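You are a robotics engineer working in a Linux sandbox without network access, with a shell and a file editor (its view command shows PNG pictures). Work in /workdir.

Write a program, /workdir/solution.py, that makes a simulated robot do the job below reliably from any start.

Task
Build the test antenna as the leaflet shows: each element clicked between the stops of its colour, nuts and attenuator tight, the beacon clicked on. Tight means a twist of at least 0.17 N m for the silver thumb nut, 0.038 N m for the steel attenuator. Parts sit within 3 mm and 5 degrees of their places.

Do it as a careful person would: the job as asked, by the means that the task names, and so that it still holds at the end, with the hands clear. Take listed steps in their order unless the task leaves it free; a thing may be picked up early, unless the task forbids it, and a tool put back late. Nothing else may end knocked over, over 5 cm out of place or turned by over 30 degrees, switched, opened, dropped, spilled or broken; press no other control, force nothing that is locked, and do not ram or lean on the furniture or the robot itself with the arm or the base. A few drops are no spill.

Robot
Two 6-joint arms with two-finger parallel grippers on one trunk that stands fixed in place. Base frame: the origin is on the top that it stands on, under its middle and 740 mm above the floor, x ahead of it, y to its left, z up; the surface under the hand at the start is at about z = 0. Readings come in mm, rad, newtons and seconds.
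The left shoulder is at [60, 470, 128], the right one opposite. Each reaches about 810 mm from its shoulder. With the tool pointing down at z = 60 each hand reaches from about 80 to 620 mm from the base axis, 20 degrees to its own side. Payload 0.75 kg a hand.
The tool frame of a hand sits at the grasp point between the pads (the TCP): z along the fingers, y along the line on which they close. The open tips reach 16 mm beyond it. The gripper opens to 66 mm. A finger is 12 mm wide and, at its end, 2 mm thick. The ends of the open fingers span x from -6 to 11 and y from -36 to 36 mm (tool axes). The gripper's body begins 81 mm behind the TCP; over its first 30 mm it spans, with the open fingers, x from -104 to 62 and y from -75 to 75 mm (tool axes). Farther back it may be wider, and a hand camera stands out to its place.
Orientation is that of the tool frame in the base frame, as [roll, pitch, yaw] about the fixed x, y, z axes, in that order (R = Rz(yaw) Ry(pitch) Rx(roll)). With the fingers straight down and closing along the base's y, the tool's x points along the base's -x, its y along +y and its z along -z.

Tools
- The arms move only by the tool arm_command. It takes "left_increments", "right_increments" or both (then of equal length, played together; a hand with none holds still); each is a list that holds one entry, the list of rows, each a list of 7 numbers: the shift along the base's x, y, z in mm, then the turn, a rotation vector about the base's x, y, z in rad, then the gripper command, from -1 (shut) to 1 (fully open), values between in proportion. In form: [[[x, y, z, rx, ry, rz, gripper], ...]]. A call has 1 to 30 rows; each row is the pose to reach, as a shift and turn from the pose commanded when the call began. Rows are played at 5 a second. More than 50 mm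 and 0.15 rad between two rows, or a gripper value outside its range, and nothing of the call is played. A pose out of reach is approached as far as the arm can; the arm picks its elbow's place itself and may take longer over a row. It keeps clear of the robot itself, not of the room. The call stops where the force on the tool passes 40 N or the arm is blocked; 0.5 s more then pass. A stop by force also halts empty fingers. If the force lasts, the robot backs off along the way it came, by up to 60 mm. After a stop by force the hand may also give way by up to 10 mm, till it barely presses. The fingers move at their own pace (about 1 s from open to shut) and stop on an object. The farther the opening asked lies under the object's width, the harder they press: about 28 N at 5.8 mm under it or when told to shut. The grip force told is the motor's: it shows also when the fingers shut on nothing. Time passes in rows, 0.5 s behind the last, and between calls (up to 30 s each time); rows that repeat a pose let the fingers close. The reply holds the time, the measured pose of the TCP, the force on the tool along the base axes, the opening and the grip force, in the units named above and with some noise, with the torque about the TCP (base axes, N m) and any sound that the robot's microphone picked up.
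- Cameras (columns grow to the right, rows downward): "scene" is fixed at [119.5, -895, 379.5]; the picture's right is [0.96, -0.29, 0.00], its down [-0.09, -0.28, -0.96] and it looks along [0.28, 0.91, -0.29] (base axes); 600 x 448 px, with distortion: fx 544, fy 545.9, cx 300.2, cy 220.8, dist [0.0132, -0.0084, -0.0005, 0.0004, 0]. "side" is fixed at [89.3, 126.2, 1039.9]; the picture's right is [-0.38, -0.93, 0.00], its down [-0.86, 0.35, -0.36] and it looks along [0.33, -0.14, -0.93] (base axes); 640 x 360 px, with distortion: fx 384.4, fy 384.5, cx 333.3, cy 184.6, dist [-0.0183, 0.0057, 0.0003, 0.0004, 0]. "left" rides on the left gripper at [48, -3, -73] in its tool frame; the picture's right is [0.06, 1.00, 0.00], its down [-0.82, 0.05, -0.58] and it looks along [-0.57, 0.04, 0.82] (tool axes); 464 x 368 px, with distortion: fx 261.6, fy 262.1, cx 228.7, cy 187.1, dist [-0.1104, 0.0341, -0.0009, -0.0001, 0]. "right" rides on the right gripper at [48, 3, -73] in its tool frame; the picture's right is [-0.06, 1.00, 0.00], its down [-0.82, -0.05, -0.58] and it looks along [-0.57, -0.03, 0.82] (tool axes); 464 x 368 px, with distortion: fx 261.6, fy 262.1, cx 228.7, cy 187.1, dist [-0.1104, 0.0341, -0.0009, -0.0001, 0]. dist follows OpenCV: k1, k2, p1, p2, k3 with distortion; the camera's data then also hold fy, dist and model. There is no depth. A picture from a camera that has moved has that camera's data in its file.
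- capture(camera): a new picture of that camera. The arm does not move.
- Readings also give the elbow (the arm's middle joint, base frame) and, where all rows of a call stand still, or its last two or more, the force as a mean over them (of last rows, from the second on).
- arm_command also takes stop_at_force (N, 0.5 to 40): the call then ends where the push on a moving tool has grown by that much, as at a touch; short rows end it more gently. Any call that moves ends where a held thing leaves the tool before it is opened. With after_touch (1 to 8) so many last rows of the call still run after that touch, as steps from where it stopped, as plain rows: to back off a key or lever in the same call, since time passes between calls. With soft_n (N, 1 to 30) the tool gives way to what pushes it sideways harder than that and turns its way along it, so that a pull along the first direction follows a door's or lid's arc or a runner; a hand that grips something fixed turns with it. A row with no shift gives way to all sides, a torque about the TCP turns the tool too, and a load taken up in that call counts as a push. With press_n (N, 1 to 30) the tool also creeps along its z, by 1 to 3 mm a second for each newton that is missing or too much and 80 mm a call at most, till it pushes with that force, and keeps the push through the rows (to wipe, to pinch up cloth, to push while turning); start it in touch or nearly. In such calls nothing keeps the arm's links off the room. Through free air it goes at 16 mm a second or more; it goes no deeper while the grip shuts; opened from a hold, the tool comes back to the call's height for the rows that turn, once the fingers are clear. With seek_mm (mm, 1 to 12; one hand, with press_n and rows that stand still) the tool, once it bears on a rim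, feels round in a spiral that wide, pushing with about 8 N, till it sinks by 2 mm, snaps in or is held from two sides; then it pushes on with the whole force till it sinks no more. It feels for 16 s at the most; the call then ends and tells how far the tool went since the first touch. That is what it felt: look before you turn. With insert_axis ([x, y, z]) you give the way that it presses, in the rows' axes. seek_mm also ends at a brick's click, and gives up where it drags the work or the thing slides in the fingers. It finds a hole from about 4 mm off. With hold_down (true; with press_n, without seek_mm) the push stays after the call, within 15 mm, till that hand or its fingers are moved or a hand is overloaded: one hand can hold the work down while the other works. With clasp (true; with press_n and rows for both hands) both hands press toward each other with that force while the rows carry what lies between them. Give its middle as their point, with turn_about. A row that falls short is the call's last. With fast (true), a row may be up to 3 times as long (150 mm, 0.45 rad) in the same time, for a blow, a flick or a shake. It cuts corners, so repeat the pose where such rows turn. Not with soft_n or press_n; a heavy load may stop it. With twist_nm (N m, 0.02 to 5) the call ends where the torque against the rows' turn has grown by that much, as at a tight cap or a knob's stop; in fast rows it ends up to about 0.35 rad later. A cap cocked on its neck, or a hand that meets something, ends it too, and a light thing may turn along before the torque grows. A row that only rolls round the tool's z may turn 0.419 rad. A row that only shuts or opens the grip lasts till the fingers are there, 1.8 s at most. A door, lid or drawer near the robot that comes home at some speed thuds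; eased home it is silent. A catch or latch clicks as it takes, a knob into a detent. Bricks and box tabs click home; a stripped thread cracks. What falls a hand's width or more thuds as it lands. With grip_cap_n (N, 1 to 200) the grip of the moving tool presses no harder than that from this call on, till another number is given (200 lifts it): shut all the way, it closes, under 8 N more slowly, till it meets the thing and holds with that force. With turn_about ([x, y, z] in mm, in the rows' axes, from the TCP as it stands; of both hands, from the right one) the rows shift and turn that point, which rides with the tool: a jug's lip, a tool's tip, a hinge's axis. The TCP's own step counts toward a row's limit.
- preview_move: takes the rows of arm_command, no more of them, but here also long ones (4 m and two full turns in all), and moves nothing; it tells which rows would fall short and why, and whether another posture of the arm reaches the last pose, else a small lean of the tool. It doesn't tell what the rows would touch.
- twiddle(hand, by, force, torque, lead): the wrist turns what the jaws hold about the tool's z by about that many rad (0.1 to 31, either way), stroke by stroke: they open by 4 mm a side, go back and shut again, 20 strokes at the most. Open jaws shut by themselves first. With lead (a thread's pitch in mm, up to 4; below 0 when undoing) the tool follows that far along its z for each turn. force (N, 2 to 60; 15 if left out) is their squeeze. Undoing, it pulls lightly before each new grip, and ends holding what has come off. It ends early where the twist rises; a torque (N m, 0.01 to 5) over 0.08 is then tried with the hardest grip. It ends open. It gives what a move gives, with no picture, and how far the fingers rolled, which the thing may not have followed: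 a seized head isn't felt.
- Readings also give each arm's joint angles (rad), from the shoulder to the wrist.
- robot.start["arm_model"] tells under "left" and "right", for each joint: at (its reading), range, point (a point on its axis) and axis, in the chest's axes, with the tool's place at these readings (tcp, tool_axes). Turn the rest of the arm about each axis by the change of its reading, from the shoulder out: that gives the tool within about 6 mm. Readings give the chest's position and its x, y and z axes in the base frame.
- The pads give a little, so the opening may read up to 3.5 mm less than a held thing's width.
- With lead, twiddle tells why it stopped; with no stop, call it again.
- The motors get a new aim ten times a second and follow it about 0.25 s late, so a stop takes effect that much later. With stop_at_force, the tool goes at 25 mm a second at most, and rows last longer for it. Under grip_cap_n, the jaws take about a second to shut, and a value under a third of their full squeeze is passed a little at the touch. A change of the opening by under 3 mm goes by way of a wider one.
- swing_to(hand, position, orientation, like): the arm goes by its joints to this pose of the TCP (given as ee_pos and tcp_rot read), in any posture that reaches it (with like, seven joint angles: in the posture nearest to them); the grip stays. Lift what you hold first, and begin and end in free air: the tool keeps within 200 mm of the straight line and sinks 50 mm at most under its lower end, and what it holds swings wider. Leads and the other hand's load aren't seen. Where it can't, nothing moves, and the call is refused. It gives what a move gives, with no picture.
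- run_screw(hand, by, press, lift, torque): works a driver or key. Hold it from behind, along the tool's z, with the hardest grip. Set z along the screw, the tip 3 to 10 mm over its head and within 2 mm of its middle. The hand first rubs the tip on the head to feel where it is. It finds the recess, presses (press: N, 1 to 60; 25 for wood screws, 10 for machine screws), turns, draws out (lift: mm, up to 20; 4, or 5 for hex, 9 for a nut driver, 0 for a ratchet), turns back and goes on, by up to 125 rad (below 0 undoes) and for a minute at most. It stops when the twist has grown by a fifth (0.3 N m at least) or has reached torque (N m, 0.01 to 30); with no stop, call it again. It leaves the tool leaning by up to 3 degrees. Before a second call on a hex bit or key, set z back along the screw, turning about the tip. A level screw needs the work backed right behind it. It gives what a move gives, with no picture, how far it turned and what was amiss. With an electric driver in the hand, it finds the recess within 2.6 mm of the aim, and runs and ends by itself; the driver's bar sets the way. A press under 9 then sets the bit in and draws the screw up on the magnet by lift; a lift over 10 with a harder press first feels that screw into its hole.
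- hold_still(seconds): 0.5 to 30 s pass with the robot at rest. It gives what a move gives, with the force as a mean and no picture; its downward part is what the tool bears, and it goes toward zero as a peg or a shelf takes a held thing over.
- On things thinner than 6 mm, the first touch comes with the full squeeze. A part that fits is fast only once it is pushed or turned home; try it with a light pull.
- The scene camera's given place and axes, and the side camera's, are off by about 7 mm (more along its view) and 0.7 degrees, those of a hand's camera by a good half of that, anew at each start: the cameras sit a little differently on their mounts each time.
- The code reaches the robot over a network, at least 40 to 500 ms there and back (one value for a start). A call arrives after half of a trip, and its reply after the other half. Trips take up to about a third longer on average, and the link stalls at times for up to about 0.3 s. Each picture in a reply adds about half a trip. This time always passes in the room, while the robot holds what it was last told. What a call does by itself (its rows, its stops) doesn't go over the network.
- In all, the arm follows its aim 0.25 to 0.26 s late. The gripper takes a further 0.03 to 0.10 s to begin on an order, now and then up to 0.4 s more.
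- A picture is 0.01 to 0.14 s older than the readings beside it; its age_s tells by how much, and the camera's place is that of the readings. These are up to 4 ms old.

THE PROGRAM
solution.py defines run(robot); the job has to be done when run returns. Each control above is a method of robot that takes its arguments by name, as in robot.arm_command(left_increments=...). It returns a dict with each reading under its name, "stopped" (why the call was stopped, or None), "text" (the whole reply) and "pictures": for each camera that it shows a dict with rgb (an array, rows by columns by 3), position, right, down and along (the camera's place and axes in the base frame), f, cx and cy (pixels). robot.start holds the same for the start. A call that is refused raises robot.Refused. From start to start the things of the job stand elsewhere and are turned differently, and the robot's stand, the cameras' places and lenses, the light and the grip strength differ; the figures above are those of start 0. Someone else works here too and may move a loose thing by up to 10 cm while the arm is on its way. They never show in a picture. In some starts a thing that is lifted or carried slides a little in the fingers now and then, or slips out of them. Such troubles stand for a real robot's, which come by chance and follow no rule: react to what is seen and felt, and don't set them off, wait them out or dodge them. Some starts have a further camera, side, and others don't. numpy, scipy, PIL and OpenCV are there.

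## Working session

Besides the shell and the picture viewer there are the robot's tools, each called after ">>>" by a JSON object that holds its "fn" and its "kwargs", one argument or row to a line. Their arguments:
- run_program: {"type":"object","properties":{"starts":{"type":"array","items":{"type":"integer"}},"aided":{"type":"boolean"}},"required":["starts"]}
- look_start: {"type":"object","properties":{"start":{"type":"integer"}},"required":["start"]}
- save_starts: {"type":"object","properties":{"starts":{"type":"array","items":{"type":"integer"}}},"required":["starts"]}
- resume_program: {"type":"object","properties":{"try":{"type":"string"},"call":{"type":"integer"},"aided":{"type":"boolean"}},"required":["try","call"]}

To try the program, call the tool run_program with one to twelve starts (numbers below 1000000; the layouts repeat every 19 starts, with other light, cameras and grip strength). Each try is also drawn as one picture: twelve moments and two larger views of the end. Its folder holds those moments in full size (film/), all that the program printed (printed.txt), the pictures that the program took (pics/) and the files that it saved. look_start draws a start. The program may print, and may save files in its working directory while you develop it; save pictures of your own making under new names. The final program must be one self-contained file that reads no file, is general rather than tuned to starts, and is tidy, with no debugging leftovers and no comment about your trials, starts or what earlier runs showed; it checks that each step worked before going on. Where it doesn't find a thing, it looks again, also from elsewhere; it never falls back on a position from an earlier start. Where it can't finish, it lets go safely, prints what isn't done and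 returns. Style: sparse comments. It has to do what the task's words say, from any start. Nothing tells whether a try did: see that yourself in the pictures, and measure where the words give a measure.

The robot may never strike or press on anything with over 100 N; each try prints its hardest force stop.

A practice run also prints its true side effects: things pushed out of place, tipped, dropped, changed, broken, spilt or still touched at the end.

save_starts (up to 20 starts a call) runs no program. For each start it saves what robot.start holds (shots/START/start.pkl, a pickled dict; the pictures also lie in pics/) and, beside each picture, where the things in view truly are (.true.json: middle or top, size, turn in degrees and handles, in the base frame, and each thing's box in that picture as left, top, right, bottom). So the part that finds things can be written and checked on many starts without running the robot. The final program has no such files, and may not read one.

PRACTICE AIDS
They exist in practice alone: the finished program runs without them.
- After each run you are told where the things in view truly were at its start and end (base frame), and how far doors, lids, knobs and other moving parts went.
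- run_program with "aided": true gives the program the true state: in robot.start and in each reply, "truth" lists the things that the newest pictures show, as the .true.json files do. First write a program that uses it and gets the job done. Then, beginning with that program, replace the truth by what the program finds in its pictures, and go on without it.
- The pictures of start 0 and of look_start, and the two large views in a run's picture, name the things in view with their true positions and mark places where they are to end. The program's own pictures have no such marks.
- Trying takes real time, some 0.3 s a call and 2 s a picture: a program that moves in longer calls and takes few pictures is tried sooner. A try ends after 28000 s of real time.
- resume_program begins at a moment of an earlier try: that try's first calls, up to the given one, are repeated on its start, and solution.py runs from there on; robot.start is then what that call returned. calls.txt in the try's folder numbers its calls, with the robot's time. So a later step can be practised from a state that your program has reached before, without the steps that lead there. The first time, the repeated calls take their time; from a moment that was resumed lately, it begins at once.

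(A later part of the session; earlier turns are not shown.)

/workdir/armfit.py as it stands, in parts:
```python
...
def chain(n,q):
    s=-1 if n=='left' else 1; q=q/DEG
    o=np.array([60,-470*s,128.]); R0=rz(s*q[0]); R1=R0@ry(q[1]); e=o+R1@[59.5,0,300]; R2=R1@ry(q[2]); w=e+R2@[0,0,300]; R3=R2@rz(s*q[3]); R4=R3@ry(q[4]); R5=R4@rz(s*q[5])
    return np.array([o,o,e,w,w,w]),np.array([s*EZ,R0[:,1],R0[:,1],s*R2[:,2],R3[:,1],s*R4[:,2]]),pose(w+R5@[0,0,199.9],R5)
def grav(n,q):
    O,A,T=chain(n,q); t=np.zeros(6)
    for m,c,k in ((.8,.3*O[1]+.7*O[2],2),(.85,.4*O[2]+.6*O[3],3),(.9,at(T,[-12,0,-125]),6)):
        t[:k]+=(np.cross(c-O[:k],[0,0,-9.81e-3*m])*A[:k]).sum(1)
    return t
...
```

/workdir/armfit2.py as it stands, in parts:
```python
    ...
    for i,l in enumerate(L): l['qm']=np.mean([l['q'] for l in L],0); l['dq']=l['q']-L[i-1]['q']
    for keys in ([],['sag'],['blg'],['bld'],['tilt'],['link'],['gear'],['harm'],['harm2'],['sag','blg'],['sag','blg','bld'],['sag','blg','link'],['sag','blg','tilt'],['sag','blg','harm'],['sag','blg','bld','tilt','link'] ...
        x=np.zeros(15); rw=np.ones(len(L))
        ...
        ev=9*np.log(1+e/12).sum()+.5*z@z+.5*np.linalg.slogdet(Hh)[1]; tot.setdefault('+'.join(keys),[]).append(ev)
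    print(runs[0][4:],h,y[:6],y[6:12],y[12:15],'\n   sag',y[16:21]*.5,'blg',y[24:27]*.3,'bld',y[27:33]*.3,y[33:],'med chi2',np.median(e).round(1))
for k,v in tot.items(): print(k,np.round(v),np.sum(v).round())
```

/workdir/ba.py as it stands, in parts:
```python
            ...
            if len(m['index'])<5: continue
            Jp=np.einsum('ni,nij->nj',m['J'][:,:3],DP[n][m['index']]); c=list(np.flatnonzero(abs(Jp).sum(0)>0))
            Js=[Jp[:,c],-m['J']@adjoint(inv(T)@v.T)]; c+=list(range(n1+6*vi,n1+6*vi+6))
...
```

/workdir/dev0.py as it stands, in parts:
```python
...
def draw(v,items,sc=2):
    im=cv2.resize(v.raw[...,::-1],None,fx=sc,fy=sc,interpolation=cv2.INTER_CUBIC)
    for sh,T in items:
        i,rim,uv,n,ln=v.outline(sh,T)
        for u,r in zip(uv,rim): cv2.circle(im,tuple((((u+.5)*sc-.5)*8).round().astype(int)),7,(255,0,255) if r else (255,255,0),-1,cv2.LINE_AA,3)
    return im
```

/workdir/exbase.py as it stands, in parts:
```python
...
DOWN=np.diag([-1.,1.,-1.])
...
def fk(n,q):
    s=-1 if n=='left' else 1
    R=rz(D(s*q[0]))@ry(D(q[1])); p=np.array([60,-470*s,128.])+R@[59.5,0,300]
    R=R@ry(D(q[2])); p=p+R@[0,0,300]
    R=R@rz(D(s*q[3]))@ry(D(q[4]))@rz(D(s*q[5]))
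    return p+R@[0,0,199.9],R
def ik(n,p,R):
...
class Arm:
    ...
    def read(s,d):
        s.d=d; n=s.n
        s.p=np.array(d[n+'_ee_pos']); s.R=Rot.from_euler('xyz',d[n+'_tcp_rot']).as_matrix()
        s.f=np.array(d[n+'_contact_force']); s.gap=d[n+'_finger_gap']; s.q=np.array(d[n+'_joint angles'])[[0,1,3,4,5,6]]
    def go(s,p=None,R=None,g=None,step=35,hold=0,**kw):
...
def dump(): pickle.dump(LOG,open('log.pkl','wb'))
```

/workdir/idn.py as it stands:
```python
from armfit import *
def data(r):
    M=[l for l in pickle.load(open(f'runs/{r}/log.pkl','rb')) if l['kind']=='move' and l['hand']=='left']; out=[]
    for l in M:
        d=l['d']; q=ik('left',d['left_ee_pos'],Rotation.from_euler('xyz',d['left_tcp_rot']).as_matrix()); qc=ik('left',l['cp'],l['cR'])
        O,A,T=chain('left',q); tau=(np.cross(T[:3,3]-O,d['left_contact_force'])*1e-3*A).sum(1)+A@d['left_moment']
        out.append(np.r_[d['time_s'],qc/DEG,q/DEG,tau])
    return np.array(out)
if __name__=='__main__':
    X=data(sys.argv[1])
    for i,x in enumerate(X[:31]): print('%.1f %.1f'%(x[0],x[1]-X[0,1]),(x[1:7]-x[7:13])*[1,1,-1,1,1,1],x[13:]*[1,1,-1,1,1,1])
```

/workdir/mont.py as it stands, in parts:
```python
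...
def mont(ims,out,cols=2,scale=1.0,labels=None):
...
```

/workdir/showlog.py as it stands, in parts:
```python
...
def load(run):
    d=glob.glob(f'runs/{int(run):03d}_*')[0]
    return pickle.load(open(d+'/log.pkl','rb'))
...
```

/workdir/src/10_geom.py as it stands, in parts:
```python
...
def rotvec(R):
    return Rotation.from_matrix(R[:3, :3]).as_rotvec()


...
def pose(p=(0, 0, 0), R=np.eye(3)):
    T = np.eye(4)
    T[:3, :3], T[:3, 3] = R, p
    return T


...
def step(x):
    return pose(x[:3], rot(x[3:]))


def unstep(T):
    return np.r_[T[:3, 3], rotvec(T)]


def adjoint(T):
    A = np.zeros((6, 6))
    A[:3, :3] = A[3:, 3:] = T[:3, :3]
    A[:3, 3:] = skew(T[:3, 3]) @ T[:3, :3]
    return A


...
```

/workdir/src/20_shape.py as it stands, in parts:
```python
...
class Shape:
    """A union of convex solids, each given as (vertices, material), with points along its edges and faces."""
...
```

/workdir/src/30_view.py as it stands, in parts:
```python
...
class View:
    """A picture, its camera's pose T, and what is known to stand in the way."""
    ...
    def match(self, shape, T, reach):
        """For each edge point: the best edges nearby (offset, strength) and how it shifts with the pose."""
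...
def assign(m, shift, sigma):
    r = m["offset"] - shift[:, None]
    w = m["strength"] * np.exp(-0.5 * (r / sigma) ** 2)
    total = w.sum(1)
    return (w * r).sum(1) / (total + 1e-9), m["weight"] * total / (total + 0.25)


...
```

>>> {"fn": "run_program", "kwargs": {
  "starts": [1,2],
  "aided": true
}}

```text
start 1: the program ran to its end; ended at 148 s after 122 calls; force stops 0; side effects: none; picture: runs/008_start1/film.png
truly, at the start (base frame, mm): aluminium boom middle [273.0, 40.0, 24.0], turned -90.0 degrees; black post middle [154.0, 259.0, 23.0], turned 96.0 degrees; cream bush middle [237.0, 255.0, 14.0], turned -11.0 degrees; black post middle [502.0, 107.0, 23.0], turned -18.0 degrees; cream bush middle [323.0, -303.0, 14.0], turned -79.0 degrees; silver thumb nut middle [295.0, 276.0, 15.0], turned -90.0 degrees; silver thumb nut middle [295.0, -196.0, 15.0], turned -90.0 degrees; black reflector middle [206.0, -213.0, 16.0], turned 121.0 degrees; white dipole middle [192.0, 312.0, 20.0], turned 70.0 degrees; brown director middle [516.0, -263.0, 16.0], turned 17.0 degrees; red director middle [205.0, 65.0, 16.0], turned -7.0 degrees; orange director middle [473.0, -259.0, 24.0], turned -15.0 degrees; yellow director middle [363.0, 282.0, 24.0], turned -156.0 degrees; green director middle [502.0, -24.0, 16.0], turned 172.0 degrees; blue director middle [500.0, 355.0, 16.0], turned 171.0 degrees; purple director middle [365.0, 393.0, 24.0], turned 167.0 degrees
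truly, at the end (base frame, mm): aluminium boom middle [273.0, 40.0, 24.0], turned -90.0 degrees; black post middle [154.0, 259.0, 23.0], turned 96.0 degrees; cream bush middle [237.0, 255.0, 14.0], turned -11.0 degrees; black post middle [502.0, 107.0, 23.0], turned -18.0 degrees; cream bush middle [323.0, -303.0, 14.0], turned -79.0 degrees; silver thumb nut middle [295.0, 276.0, 15.0], turned -90.0 degrees; silver thumb nut middle [295.0, -196.0, 15.0], turned -90.0 degrees; black reflector middle [206.0, -213.0, 16.0], turned 121.0 degrees; white dipole middle [192.0, 312.0, 20.0], turned 70.0 degrees; brown director middle [516.0, -263.0, 16.0], turned 17.0 degrees; red director middle [205.0, 65.0, 16.0], turned -7.0 degrees; orange director middle [473.0, -259.0, 24.0], turned -15.0 degrees; yellow director middle [363.0, 282.0, 24.0], turned -156.0 degrees; green director middle [502.0, -24.0, 16.0], turned 172.0 degrees; blue director middle [500.0, 355.0, 16.0], turned 171.0 degrees; purple director middle [365.0, 393.0, 24.0], turned 167.0 degrees

start 2: the program ran to its end; ended at 159 s after 122 calls; force stops 0; side effects: none; picture: runs/008_start2/film.png
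truly, at the start (base frame, mm): aluminium boom middle [273.0, -110.0, 24.0], turned -90.0 degrees; black post middle [168.0, 3.0, 23.0], turned 12.0 degrees; cream bush middle [113.0, -44.0, 6.0], turned -111.0 degrees; black post middle [382.0, -352.0, 31.0], turned 123.0 degrees; cream bush middle [131.0, -154.0, 6.0], turned -127.0 degrees; silver thumb nut middle [306.0, 114.0, 15.0], turned -136.0 degrees; silver thumb nut middle [295.0, -346.0, 15.0], turned -90.0 degrees; black reflector middle [434.0, -460.0, 24.0], turned 66.0 degrees; white dipole middle [196.0, 234.0, 20.0], turned -22.0 degrees; brown director middle [499.0, -278.0, 20.0], turned -82.0 degrees; red director middle [529.0, 154.0, 16.0], turned 10.0 degrees; orange director middle [500.0, -397.0, 16.0], turned -176.0 degrees; yellow director middle [194.0, 143.0, 16.0], turned 7.0 degrees; green director middle [236.0, -424.0, 24.0], turned 1.0 degrees; blue director middle [359.0, 253.0, 24.0], turned -115.0 degrees; purple director middle [240.0, 126.0, 24.0], turned 34.0 degrees
truly, at the end (base frame, mm): aluminium boom middle [273.0, -110.0, 24.0], turned -90.0 degrees; black post middle [168.0, 3.0, 23.0], turned 12.0 degrees; cream bush middle [113.0, -44.0, 6.0], turned -111.0 degrees; black post middle [382.0, -352.0, 31.0], turned 123.0 degrees; cream bush middle [131.0, -154.0, 6.0], turned -127.0 degrees; silver thumb nut middle [306.0, 114.0, 15.0], turned -136.0 degrees; silver thumb nut middle [295.0, -346.0, 15.0], turned -90.0 degrees; black reflector middle [434.0, -460.0, 24.0], turned 66.0 degrees; white dipole middle [196.0, 234.0, 20.0], turned -22.0 degrees; brown director middle [499.0, -278.0, 20.0], turned -82.0 degrees; red director middle [529.0, 154.0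, 16.0], turned 10.0 degrees; orange director middle [500.0, -397.0, 16.0], turned -176.0 degrees; yellow director middle [194.0, 143.0, 16.0], turned 7.0 degrees; green director middle [236.0, -424.0, 24.0], turned 1.0 degrees; blue director middle [359.0, 253.0, 24.0], turned -115.0 degrees; purple director middle [240.0, 126.0, 24.0], turned 34.0 degrees
```

```bash
cd /workdir; python3 idn.py 008_start1
```

```text
2.2 0.0 [ 0.11 -0.17  0.03  0.01 -0.07  0.19] [-0.22 -1.27  1.04 -0.14  0.07 -0.04]
4.9 0.0 [ 0.1  -0.24  0.11  0.   -0.08  0.19] [ 0.05 -1.05  0.94  0.02 -0.03 -0.04]
5.7 0.4 [ 0.09 -0.25  0.58  0.07 -0.03  0.24] [-0.02  0.95 -2.73 -0.05  1.36  0.01]
6.6 0.8 [ 0.08 -0.03  0.9   0.32  0.27  0.26] [-0.38  0.51 -2.48 -0.2   1.42 -0.  ]
7.4 1.2 [0.25 0.04 1.23 0.18 0.49 0.01] [ 0.29  0.88 -3.38  0.04  1.87 -0.04]
8.2 1.6 [0.36 0.   1.21 0.04 0.47 0.21] [-0.14  1.24 -3.48 -0.19  1.79 -0.04]
9.0 2.0 [0.09 0.05 1.1  0.26 0.29 0.09] [-0.31  1.39 -3.94 -0.26  2.06 -0.  ]
9.7 2.4 [ 0.14 -0.1   0.89  0.15  0.14  0.22] [ 0.33  1.37 -3.48 -0.01  1.76 -0.05]
10.5 2.8 [ 0.09 -0.3   0.55  0.07 -0.02  0.23] [-0.32  1.07 -3.49 -0.34  1.9  -0.02]
11.3 3.2 [-0.1  -0.15  0.82  0.41  0.28  0.06] [-0.23  0.95 -3.23 -0.26  1.79 -0.04]
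12.1 3.2 [-0.13 -0.16  0.77  0.4   0.26  0.04] [-0.3   0.63 -2.54 -0.26  1.45 -0.01]
13.8 3.2 [-0.14 -0.22  0.67  0.4   0.21  0.02] [-0.28  0.47 -2.3  -0.27  1.36 -0.06]
19.6 3.2 [-0.19 -0.23  0.59  0.34  0.23  0.09] [-0.36 -0.05 -1.14 -0.27  0.79 -0.05]
20.4 2.8 [-0.43 -0.74  0.05  0.1  -0.21 -0.34] [ 0.41 -0.59  1.27  0.23 -0.47 -0.02]
21.3 2.4 [-0.27 -1.09 -0.1  -0.21 -0.24 -0.3 ] [ 0.01 -1.05  2.43  0.13 -1.12  0.02]
22.1 2.0 [-0.31 -1.55 -0.03 -0.15 -0.21 -0.39] [ 0.23 -0.65  2.63  0.2  -1.49 -0.02]
22.9 1.6 [-0.22 -1.98 -0.3  -0.22 -0.37 -0.35] [ 0.31 -0.3   3.05  0.24 -1.96  0.01]
23.7 1.2 [-0.34 -2.28 -0.44  0.04 -0.56 -0.17] [-0.18 -0.13  2.9  -0.02 -1.96 -0.01]
24.5 0.8 [-0.28 -2.54 -0.66 -0.12 -0.81 -0.27] [ 0.36 -0.21  3.05  0.22 -2.    0.  ]
25.2 0.4 [-0.39 -2.34 -0.22 -0.01 -0.24 -0.49] [-0.03 -0.62  3.58  0.06 -2.2   0.02]
26.0 0.0 [-0.2  -2.39 -0.37 -0.36 -0.42 -0.31] [ 0.26  0.12  2.63  0.21 -1.92  0.04]
26.8 0.0 [-0.19 -2.37 -0.35 -0.36 -0.42 -0.3 ] [ 0.12 -0.03  2.85  0.13 -1.99  0.02]
28.7 0.0 [-0.16 -2.33 -0.3  -0.36 -0.41 -0.27] [ 0.3   0.2   2.43  0.21 -1.82  0.02]
29.7 4.0 [ 0.3  -0.16  0.91  0.03  0.44  0.65] [-0.17  1.37 -3.49 -0.26  1.82 -0.02]
30.5 4.0 [ 0.24 -0.19  0.87  0.02  0.43  0.59] [-0.11  0.49 -2.29 -0.19  1.44  0.01]
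31.3 4.0 [ 0.25 -0.17  0.89 -0.01  0.48  0.6 ] [-0.41  0.32 -2.03 -0.3   1.36 -0.04]
34.0 4.0 [ 0.21 -0.22  0.82 -0.02  0.46  0.55] [ 0.26 -0.34 -1.01  0.04  0.95  0.01]
35.0 0.0 [-0.45 -2.92 -0.61 -0.02 -0.34 -0.67] [ 0.1  -0.18  3.21  0.1  -2.15  0.03]
35.8 0.0 [-0.37 -2.82 -0.47 -0.01 -0.31 -0.49] [-0.15 -0.28  2.98 -0.   -1.94  0.04]
36.6 0.0 [-0.36 -2.8  -0.46 -0.01 -0.32 -0.59] [ 0.   -0.34  3.19  0.05 -2.05  0.03]
39.4 0.0 [-0.33 -2.73 -0.37 -0.01 -0.3  -0.56] [ 0.4   0.22  2.29  0.23 -1.66  0.02]
```

```bash
cd /workdir; cat > idn2.py <<'E'
from idn import *
im=np.full((900,1800,3),255,'u1')
for k,r in enumerate(('008_start1','008_start2')):
    X=data(r); qc=X[:,1:7]; q=X[:,7:13]; e=qc-q; dq=np.diff(q,axis=0); e0=qc[1:]-q[:-1]
    for j in range(6):
        o=np.array([150+300*j,150+300*k]); cv2.line(im,o-[140,0],o+[140,0],(200,)*3); cv2.line(im,o-[0,140],o+[0,140],(200,)*3)
        for t in range(-4,5): cv2.circle(im,o+[t*35,0],1,(0,0,0)); cv2.circle(im,o+[0,t*45],1,(0,0,0))
        for i,(a,b) in enumerate(zip(e0[:,j],e[1:,j])): cv2.circle(im,(o+np.clip([a*35,-b*45],-148,148)).astype(int),2,(255-2*i,0,2*i),-1)
    if k==0:
      for j in range(6):
        for i in range(len(e)): cv2.circle(im,(int(300*j+10+2.3*i),int(750-45*e[i,j])),2,(0,0,0),-1)
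      for i in range(22):
        a,b=fk('left',qc[i]*DEG),fk('left',q[i]*DEG); print(a[:3,3]-[350,150,150],b[:3,3]-a[:3,3],rotvec(b[:3,:3]@a[:3,:3].T)/DEG)
cv2.imwrite('v/a.png',im)
E
python3 idn2.py
```

```text
[ 0. -0.  0.] [ 0.4  0.8 -1.4] [ 0.21  0.17 -0.09]
[ 0. -0.  0.] [ 0.1  1.  -2.4] [ 0.32  0.29 -0.09]
[-2.93 -3.32 -0.95] [-1.07  2.52 -4.85] [ 0.69  0.53 -0.17]
[-5.89 -6.61 -1.89] [-0.71  3.41 -4.81] [ 0.7   0.2  -0.24]
[-8.89 -9.87 -2.83] [-0.61  4.47 -5.97] [0.64 0.33 0.22]
[-11.93 -13.1   -3.76] [-0.27  4.7  -6.14] [0.58 0.46 0.15]
[-15.   -16.31  -4.69] [-1.3   4.01 -5.21] [ 0.74  0.3  -0.04]
[-18.11 -19.48  -5.6 ] [-0.99  3.58 -5.2 ] [ 0.72  0.43 -0.1 ]
[-21.25 -22.63  -6.52] [-0.85  2.43 -4.98] [ 0.7   0.5  -0.16]
[-24.44 -25.74  -7.42] [-1.16  2.44 -5.28] [ 0.78  0.12 -0.23]
[-24.44 -25.74  -7.42] [-1.26  2.24 -5.18] [ 0.78  0.12 -0.23]
[-24.44 -25.74  -7.42] [-1.16  1.94 -5.08] [ 0.78  0.12 -0.23]
[-24.44 -25.74  -7.42] [-1.36  1.24 -4.78] [ 0.66  0.12 -0.33]
[-21.25 -22.63  -6.52] [-2.85 -1.17 -5.88] [ 0.87  0.56 -0.12]
[-18.11 -19.48  -5.6 ] [-2.29 -1.62 -7.7 ] [0.83 0.95 0.06]
[-15.   -16.31  -4.69] [ -2.4   -1.59 -11.51] [1.25 1.22 0.1 ]
[-11.93 -13.1   -3.76] [ -1.57  -1.9  -13.44] [1.43 1.49 0.16]
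[-8.89 -9.87 -2.83] [ -1.51  -1.93 -14.97] [ 1.84  1.53 -0.18]
[-5.89 -6.61 -1.89] [ -1.51  -2.19 -15.81] [1.95 1.86 0.  ]
[-2.93 -3.32 -0.95] [ -1.77  -2.48 -16.55] [1.77 1.56 0.1 ]
[ 0. -0.  0.] [ -1.5  -2.4 -16.1] [1.58 1.89 0.18]
[ 0. -0.  0.] [ -1.5  -2.3 -16.1] [1.58 1.89 0.18]
```

View /workdir/v/a.png

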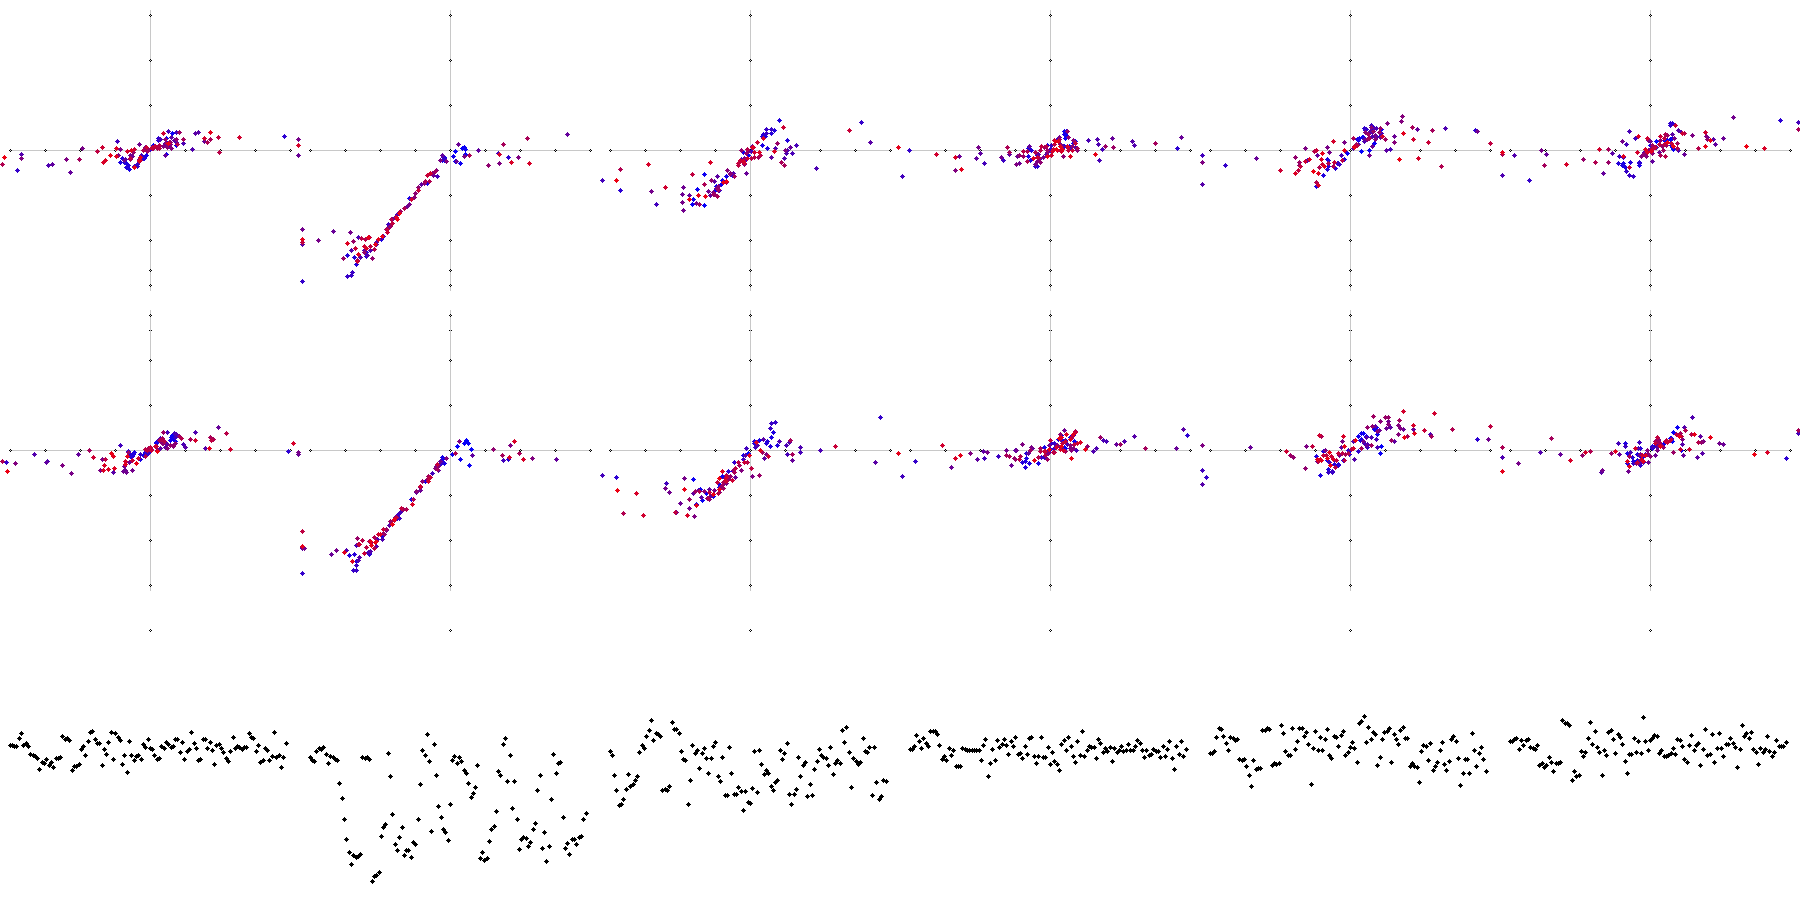

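```bash
cd /workdir; cat exbase.py > solution.py; cat >> solution.py <<'E'
def run(robot):
    L=Arm(robot,'left')
    p0=np.array([350,150,330.])
    for tag,dz,rows,n,kw in (('.02',.02,1,16,{}),('.2',.2,1,16,{}),('1',1,1,16,{}),('4',4,1,16,{}),('4/8',4,8,16,{}),('4/25',4,25,8,{}),('4 saf',4,1,16,dict(stop_at_force=25)),('4 fast',4,1,16,dict(fast=True)),('press',0,1,10,dict(press_n=10)),('12',12,1,12,{})):
        L.go(p0+[0,0,30],DOWN); L.go(p0); P=[L.p]; Q=[L.q]; t=L.d['time_s']
        for i in range(n):
            L.go(L.cp-[0,0,dz],step=dz/rows*1.001+1e-6,**kw); P.append(L.p); Q.append(Rot.from_matrix(L.R@DOWN).as_rotvec()*57.3)
        d=np.diff(P,axis=0); print(tag,'mean',d.mean(0),'sd step',d.std(0),'sd',np.std(P,0)[:2],'rot',np.diff(Q[1:],axis=0).std(0),'t %.1f'%((L.d['time_s']-t)/n))
    dump()
E
```

```text
(no output)
```

>>> {"fn": "run_program", "kwargs": {
  "starts": [2],
  "aided": true
}}

```text
start 2: the program ran to its end; ended at 195 s after 152 calls; force stops 0; side effects: none; picture: runs/009_start2/film.png
truly, at the start (base frame, mm): aluminium boom middle [273.0, -110.0, 24.0], turned -90.0 degrees; black post middle [168.0, 3.0, 23.0], turned 12.0 degrees; cream bush middle [113.0, -44.0, 6.0], turned -111.0 degrees; black post middle [382.0, -352.0, 31.0], turned 123.0 degrees; cream bush middle [131.0, -154.0, 6.0], turned -127.0 degrees; silver thumb nut middle [306.0, 114.0, 15.0], turned -136.0 degrees; silver thumb nut middle [295.0, -346.0, 15.0], turned -90.0 degrees; black reflector middle [434.0, -460.0, 24.0], turned 66.0 degrees; white dipole middle [196.0, 234.0, 20.0], turned -22.0 degrees; brown director middle [499.0, -278.0, 20.0], turned -82.0 degrees; red director middle [529.0, 154.0, 16.0],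 turned 10.0 degrees; orange director middle [500.0, -397.0, 16.0], turned -176.0 degrees; yellow director middle [194.0, 143.0, 16.0], turned 7.0 degrees; green director middle [236.0, -424.0, 24.0], turned 1.0 degrees; blue director middle [359.0, 253.0, 24.0], turned -115.0 degrees; purple director middle [240.0, 126.0, 24.0], turned 34.0 degrees
truly, at the end (base frame, mm): aluminium boom middle [273.0, -110.0, 24.0], turned -90.0 degrees; black post middle [168.0, 3.0, 23.0], turned 12.0 degrees; cream bush middle [113.0, -44.0, 6.0], turned -111.0 degrees; black post middle [382.0, -352.0, 31.0], turned 123.0 degrees; cream bush middle [131.0, -154.0, 6.0], turned -127.0 degrees; silver thumb nut middle [306.0, 114.0, 15.0], turned -136.0 degrees; silver thumb nut middle [295.0, -346.0, 15.0], turned -90.0 degrees; black reflector middle [434.0, -460.0, 24.0], turned 66.0 degrees; white dipole middle [196.0, 234.0, 20.0], turned -22.0 degrees; brown director middle [499.0, -278.0, 20.0], turned -82.0 degrees; red director middle [529.0, 154.0, 16.0], turned 10.0 degrees; orange director middle [500.0, -397.0, 16.0], turned -176.0 degrees; yellow director middle [194.0, 143.0, 16.0], turned 7.0 degrees; green director middle [236.0, -424.0, 24.0], turned 1.0 degrees; blue director middle [359.0, 253.0, 24.0], turned -115.0 degrees; purple director middle [240.0, 126.0, 24.0], turned 34.0 degrees
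unreachable [350. 150. 360.] None
.02 mean [ 0.09 -0.03  0.07] sd step [0.09 0.1  0.22] sd [0.42 0.1 ] rot [0.   0.03 0.03] t 0.9
unreachable [350. 150. 360.] None
.2 mean [ 0.06 -0.03 -0.29] sd step [0.2  0.15 0.76] sd [0.36 0.24] rot [0.08 0.08 0.03] t 0.9
unreachable [350. 150. 360.] None
1 mean [ 0.23 -0.21 -1.46] sd step [0.29 0.36 1.8 ] sd [1.37 1.56] rot [0.17 0.13 0.03] t 0.9
unreachable [350. 150. 360.] None
4 mean [ 0.19 -0.28 -4.71] sd step [0.81 0.83 1.9 ] sd [1.13 1.31] rot [0.16 0.14 0.04] t 0.9
unreachable [350. 150. 360.] None
4/8 mean [ 0.22 -0.21 -4.61] sd step [0.75 0.7  2.21] sd [1.29 1.22] rot [0.19 0.17 0.07] t 2.3
unreachable [350. 150. 360.] None
4/25 mean [ 0.26 -0.34 -5.48] sd step [0.96 1.11 3.47] sd [0.99 1.14] rot [0.09 0.11 0.04] t 5.7
unreachable [350. 150. 360.] None
4 saf mean [ 0.16 -0.18 -4.8 ] sd step [0.87 0.96 2.28] sd [0.92 1.04] rot [0.18 0.15 0.05] t 0.9
unreachable [350. 150. 360.] None
4 fast mean [ 0.17 -0.18 -4.82] sd step [0.86 0.96 2.35] sd [0.95 1.09] rot [0.18 0.17 0.04] t 0.9
unreachable [350. 150. 360.] None
press mean [ 0.43 -0.46 -5.35] sd step [0.76 0.84 2.38] sd [1.46 1.59] rot [0.25 0.22 0.05] t 0.9
unreachable [350. 150. 360.] None
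12 mean [ -0.32   0.36 -11.07] sd step [0.48 0.42 1.51] sd [1.49 1.45] rot [0.13 0.1  0.05] t 0.9
```

```bash
cd /workdir; cat > band.py <<'E'
from armfit import *
import exbase
S=[];G=0
for r in ('005_start1','006_start1','006_start18','006_start23','006_start101'):
    M=[l for l in pickle.load(open(f'runs/{r}/log.pkl','rb')) if l['kind']=='move']
    for h in ('left','right'):
        L=[l for l in M if l['hand']==h]
        for a,l in zip(L,L[1:]):
            d=l['d']; q=ik(h,d[h+'_ee_pos'],Rotation.from_euler('xyz',d[h+'_tcp_rot']).as_matrix()); qc=ik(h,l['cp'],l['cR'])
            rv=rotvec(a['cR']@l['cR'].T); Q=[ik(h,l['cp']+t*(a['cp']-l['cp']),rot(rv*t)@l['cR']) for t in (.1,.5,1)]
            if any(x is None for x in Q): continue
            dq=qc-np.array(Q); sg=np.sign(dq[0])*((abs(dq[2])>3*DEG)&(abs(dq[0])>.15*DEG)&(np.sign(dq).std(0)==0))
            O,A,T=chain(h,q); Ji=np.linalg.inv(np.r_[np.cross(A,T[:3,3]-O).T,A.T]); B=np.eye(6); B[3:,3:]=T[:3,:3]*DEG
            S.append((G,(qc-q)/DEG,sg,grav(h,q),Ji@B/DEG))
        G+=1
X=[];y=[];jj=[]
for g,e,sg,t,B in S:
    for j in range(6):
        if sg[j]:
            x=np.zeros(18+6*G); x[3*j:3*j+3]=[-t[j],sg[j],sg[j]*abs(t[j])]; x[18+6*g:24+6*g]=-B[j]; X.append(x); y.append(e[j]); jj.append(j)
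X=np.array(X);y=np.array(y);jj=np.array(jj); c=np.linalg.solve(X.T@X+1e-4*np.eye(X.shape[1]),X.T@y)
print(c[:18].reshape(6,3)); print(c[18:].reshape(-1,6)[:4]); print([np.std((y-X@c)[jj==j]).round(2) for j in range(6)]); print(grav('left',ik('left',[350,150,150],DOWN)))
E
python3 band.py; cat > fing.py <<'E'
src=open('armfit2.py').read()
src=src.replace("for keys in ([],['sag']","for keys in (['tilt'],) if 1 else ([],['sag']").replace("    print(runs[0][4:],h,y[:6]","    CAL.append((L,M@step(np.r_[x[6:9],x[9:12]*DEG]),(np.linalg.inv(Hh)*s*s[:,None])[6:12,6:12]))\n    0 and print(runs[0][4:],h,y[:6]")
CAL=[]; exec(src)
def fv(p,s):
    return np.array([[x,s*y,p[0]-d] for d in (0,50) for x in (p[1]+d*p[2]/50,-p[3]-d*p[4]/50) for y in (p[5]+d*p[6]/50,p[7]+d*p[8]/50)])
p=np.array([16,4,18,4,14,0,4,2,18.]); U=np.array([1,1,1,DEG,DEG,DEG]); Ms=[c[1] for c in CAL]
for reach in (20,12,8,5,3,3):
    SH={s:Shape([(fv(p,s),'black')],2) for s in (-1,1)}; DP={}
    for s,sh in SH.items():
        V=fv(p,s); W=np.zeros((len(sh.points),8)); best=np.full(len(W),9.)
        for a,b in itertools.combinations(range(8),2):
            t=(sh.points-V[a])@(V[b]-V[a])/norm(V[b]-V[a])**2; d=norm(sh.points-V[a]-t[:,None]*(V[b]-V[a]),axis=1); k=d<best; best[k]=d[k]; W[k]=0; W[k,a]=1-t[k]; W[k,b]=t[k]
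        DP[s]=np.stack([W@(fv(p+e,s)-V) for e in np.eye(9)],-1)
    N=9+48; MM=[]
    for ci,(L,_,_) in enumerate(CAL):
        for l in L[:14]:
            v=View(l['pic'],Ms[ci],l['w'])
            for s,sh in SH.items():
                T=pose([0,s*l['gap']/2,0]); m=v.match(sh,T,reach); m['weight']=m['weight']*m['rim']*(sh.points[m['index'],2]>-30)
                MM.append((m,np.c_[np.einsum('ni,nij->nj',m['J'][:,:3],DP[s][m['index']]),-m['J']@adjoint(inv(T)@v.T)*U],np.r_[0:9,9+6*ci:15+6*ci]))
    x=np.zeros(N)
    for sg in np.geomspace(reach/2,max(.6,reach/8),5):
        H=np.zeros((N,N)); b=np.zeros(N); H[:9,:9]=np.eye(9)*.2
        for ci,(L,M0,C) in enumerate(CAL):
            k=slice(9+6*ci,15+6*ci); H[k,k]=np.linalg.inv(C); b[k]=-H[k,k]@(unstep(inv(M0)@Ms[ci])/U+x[k])
        e=[]
        for m,J,c in MM:
            r,w=assign(m,J@x[c],sg); e.append((w@r**2,w.sum(),m['weight'].sum())); w=w/sg**2/4; H[np.ix_(c,c)]+=J.T*w@J; b[c]+=J.T@(w*r)
        x+=np.linalg.solve(H,b)
    p=p+x[:9]; Ms=[M@step(x[9+6*i:15+6*i]*U) for i,M in enumerate(Ms)]; e=np.sum(e,0); print(reach,p,np.sqrt(e[0]/e[1]).round(2),(e[1]/e[2]).round(2))
for M,(L,M0,C) in zip(Ms,CAL): print(unstep(inv(M0)@M)/U,np.sqrt(np.diag(C)),'tip',at(M0@inv(M),[0,0,16]),'vs given',unstep(inv(L[0]['M'])@M)/U)
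ims=[]
for ci,i in ((0,2),(4,7),(7,9)):
    l=CAL[ci][0][i]; v=View(l['pic'],Ms[ci],l['w']); v.raw=(255*(v.raw/255)**.5).astype('u1'); ims.append(draw(v,[(SH[s],pose([0,s*l['gap']/2,0])) for s in (-1,1)],2)[200:,160:760])
mont(ims,'v/a.png',3)
E
python3 fing.py
```

```text
[[  0.     0.16   0.  ]
 [  0.15   0.53   0.08]
 [  0.14   0.03   0.13]
 [  0.56   0.15   0.28]
 [ -0.29   0.23   0.65]
 [ -0.34   0.25 -16.21]]
[[-0.41  0.46  4.82  0.51 -0.78 -0.16]
 [-0.48 -0.66 12.8  -1.11 -0.86  0.08]
 [-0.92 -0.49  4.94  0.7  -0.82  0.04]
 [-0.75 -0.77 13.19 -1.34 -0.99 -0.1 ]]
[np.float64(0.18), np.float64(0.23), np.float64(0.33), np.float64(0.23), np.float64(0.25), np.float64(0.3)]
[0.   7.25 4.16 0.08 0.07 0.  ]
tilt [361. 348. 141. 196. 127. 143. 166. 288.] 1771.0
20 [15.74  8.55 10.76  1.71 16.55  0.06  4.32  2.05 20.58] 0.67 0.7
12 [15.67  8.73 10.37  1.31 16.73 -0.11  4.4   1.3  20.93] 0.44 0.69
8 [15.67  8.77 10.33  1.27 16.79 -0.11  4.41  1.17 21.07] 0.37 0.68
5 [15.82  8.68 10.32  1.35 17.66 -0.05  4.84  1.32 21.04] 0.27 0.66
3 [15.88  8.63 10.31  1.38 17.89 -0.03  4.96  1.41 21.06] 0.25 0.66
3 [15.88  8.63 10.32  1.39 17.91 -0.03  4.97  1.43 21.03] 0.25 0.66
[-0.4  -0.09  0.17  0.01  0.16 -0.2 ] [0.46 0.19 0.18 0.03 0.28 0.39] tip [ 0.05  0.14 15.8 ] vs given [ 5.68 -4.47 -4.58 -0.23  0.13 -0.53]
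[ 0.35  0.06 -0.05  0.01 -0.24  0.32] [0.42 0.3  0.28 0.03 0.28 0.39] tip [ 0.   -0.   16.07] vs given [ 2.39 -3.11  3.37  0.11 -0.27  0.19]
[-0.33  0.18 -0.05  0.02  0.03  0.06] [0.48 0.37 0.39 0.04 0.28 0.39] tip [ 0.11  0.27 16.12] vs given [-2.29 -4.02 -4.63 -0.4   0.31  0.27]
[ 0.04 -0.26 -0.14 -0.03 -0.07  0.08] [0.45 0.36 0.41 0.04 0.28 0.4 ] tip [-0.25  0.05 15.99] vs given [ 1.03  0.71 -5.66  0.29  0.03 -0.03]
[-0.68  0.1   0.06  0.01  0.2  -0.18] [0.45 0.32 0.36 0.04 0.28 0.39] tip [ 0.12  0.35 16.  ] vs given [-0.4  -1.17 -0.76 -0.5  -0.06 -0.26]
[ 0.34  0.   -0.21 -0.01 -0.26  0.36] [0.43 0.31 0.36 0.03 0.28 0.39] tip [-0.11  0.03 16.18] vs given [ 1.82  0.14 -0.06  0.12 -0.12  0.55]
[-0.88  0.7  -0.26  0.04  0.3  -0.31] [0.48 0.35 0.4  0.04 0.28 0.39] tip [ 0.39  0.35 16.57] vs given [ 0.84  0.19 -8.09  0.14 -0.09 -0.44]
[-0.03 -0.3  -0.37 -0.04 -0.13  0.18] [0.43 0.37 0.53 0.04 0.28 0.39] tip [-0.41  0.18 16.16] vs given [ 0.58  2.88  1.16 -0.34 -0.17 -0.07]
```

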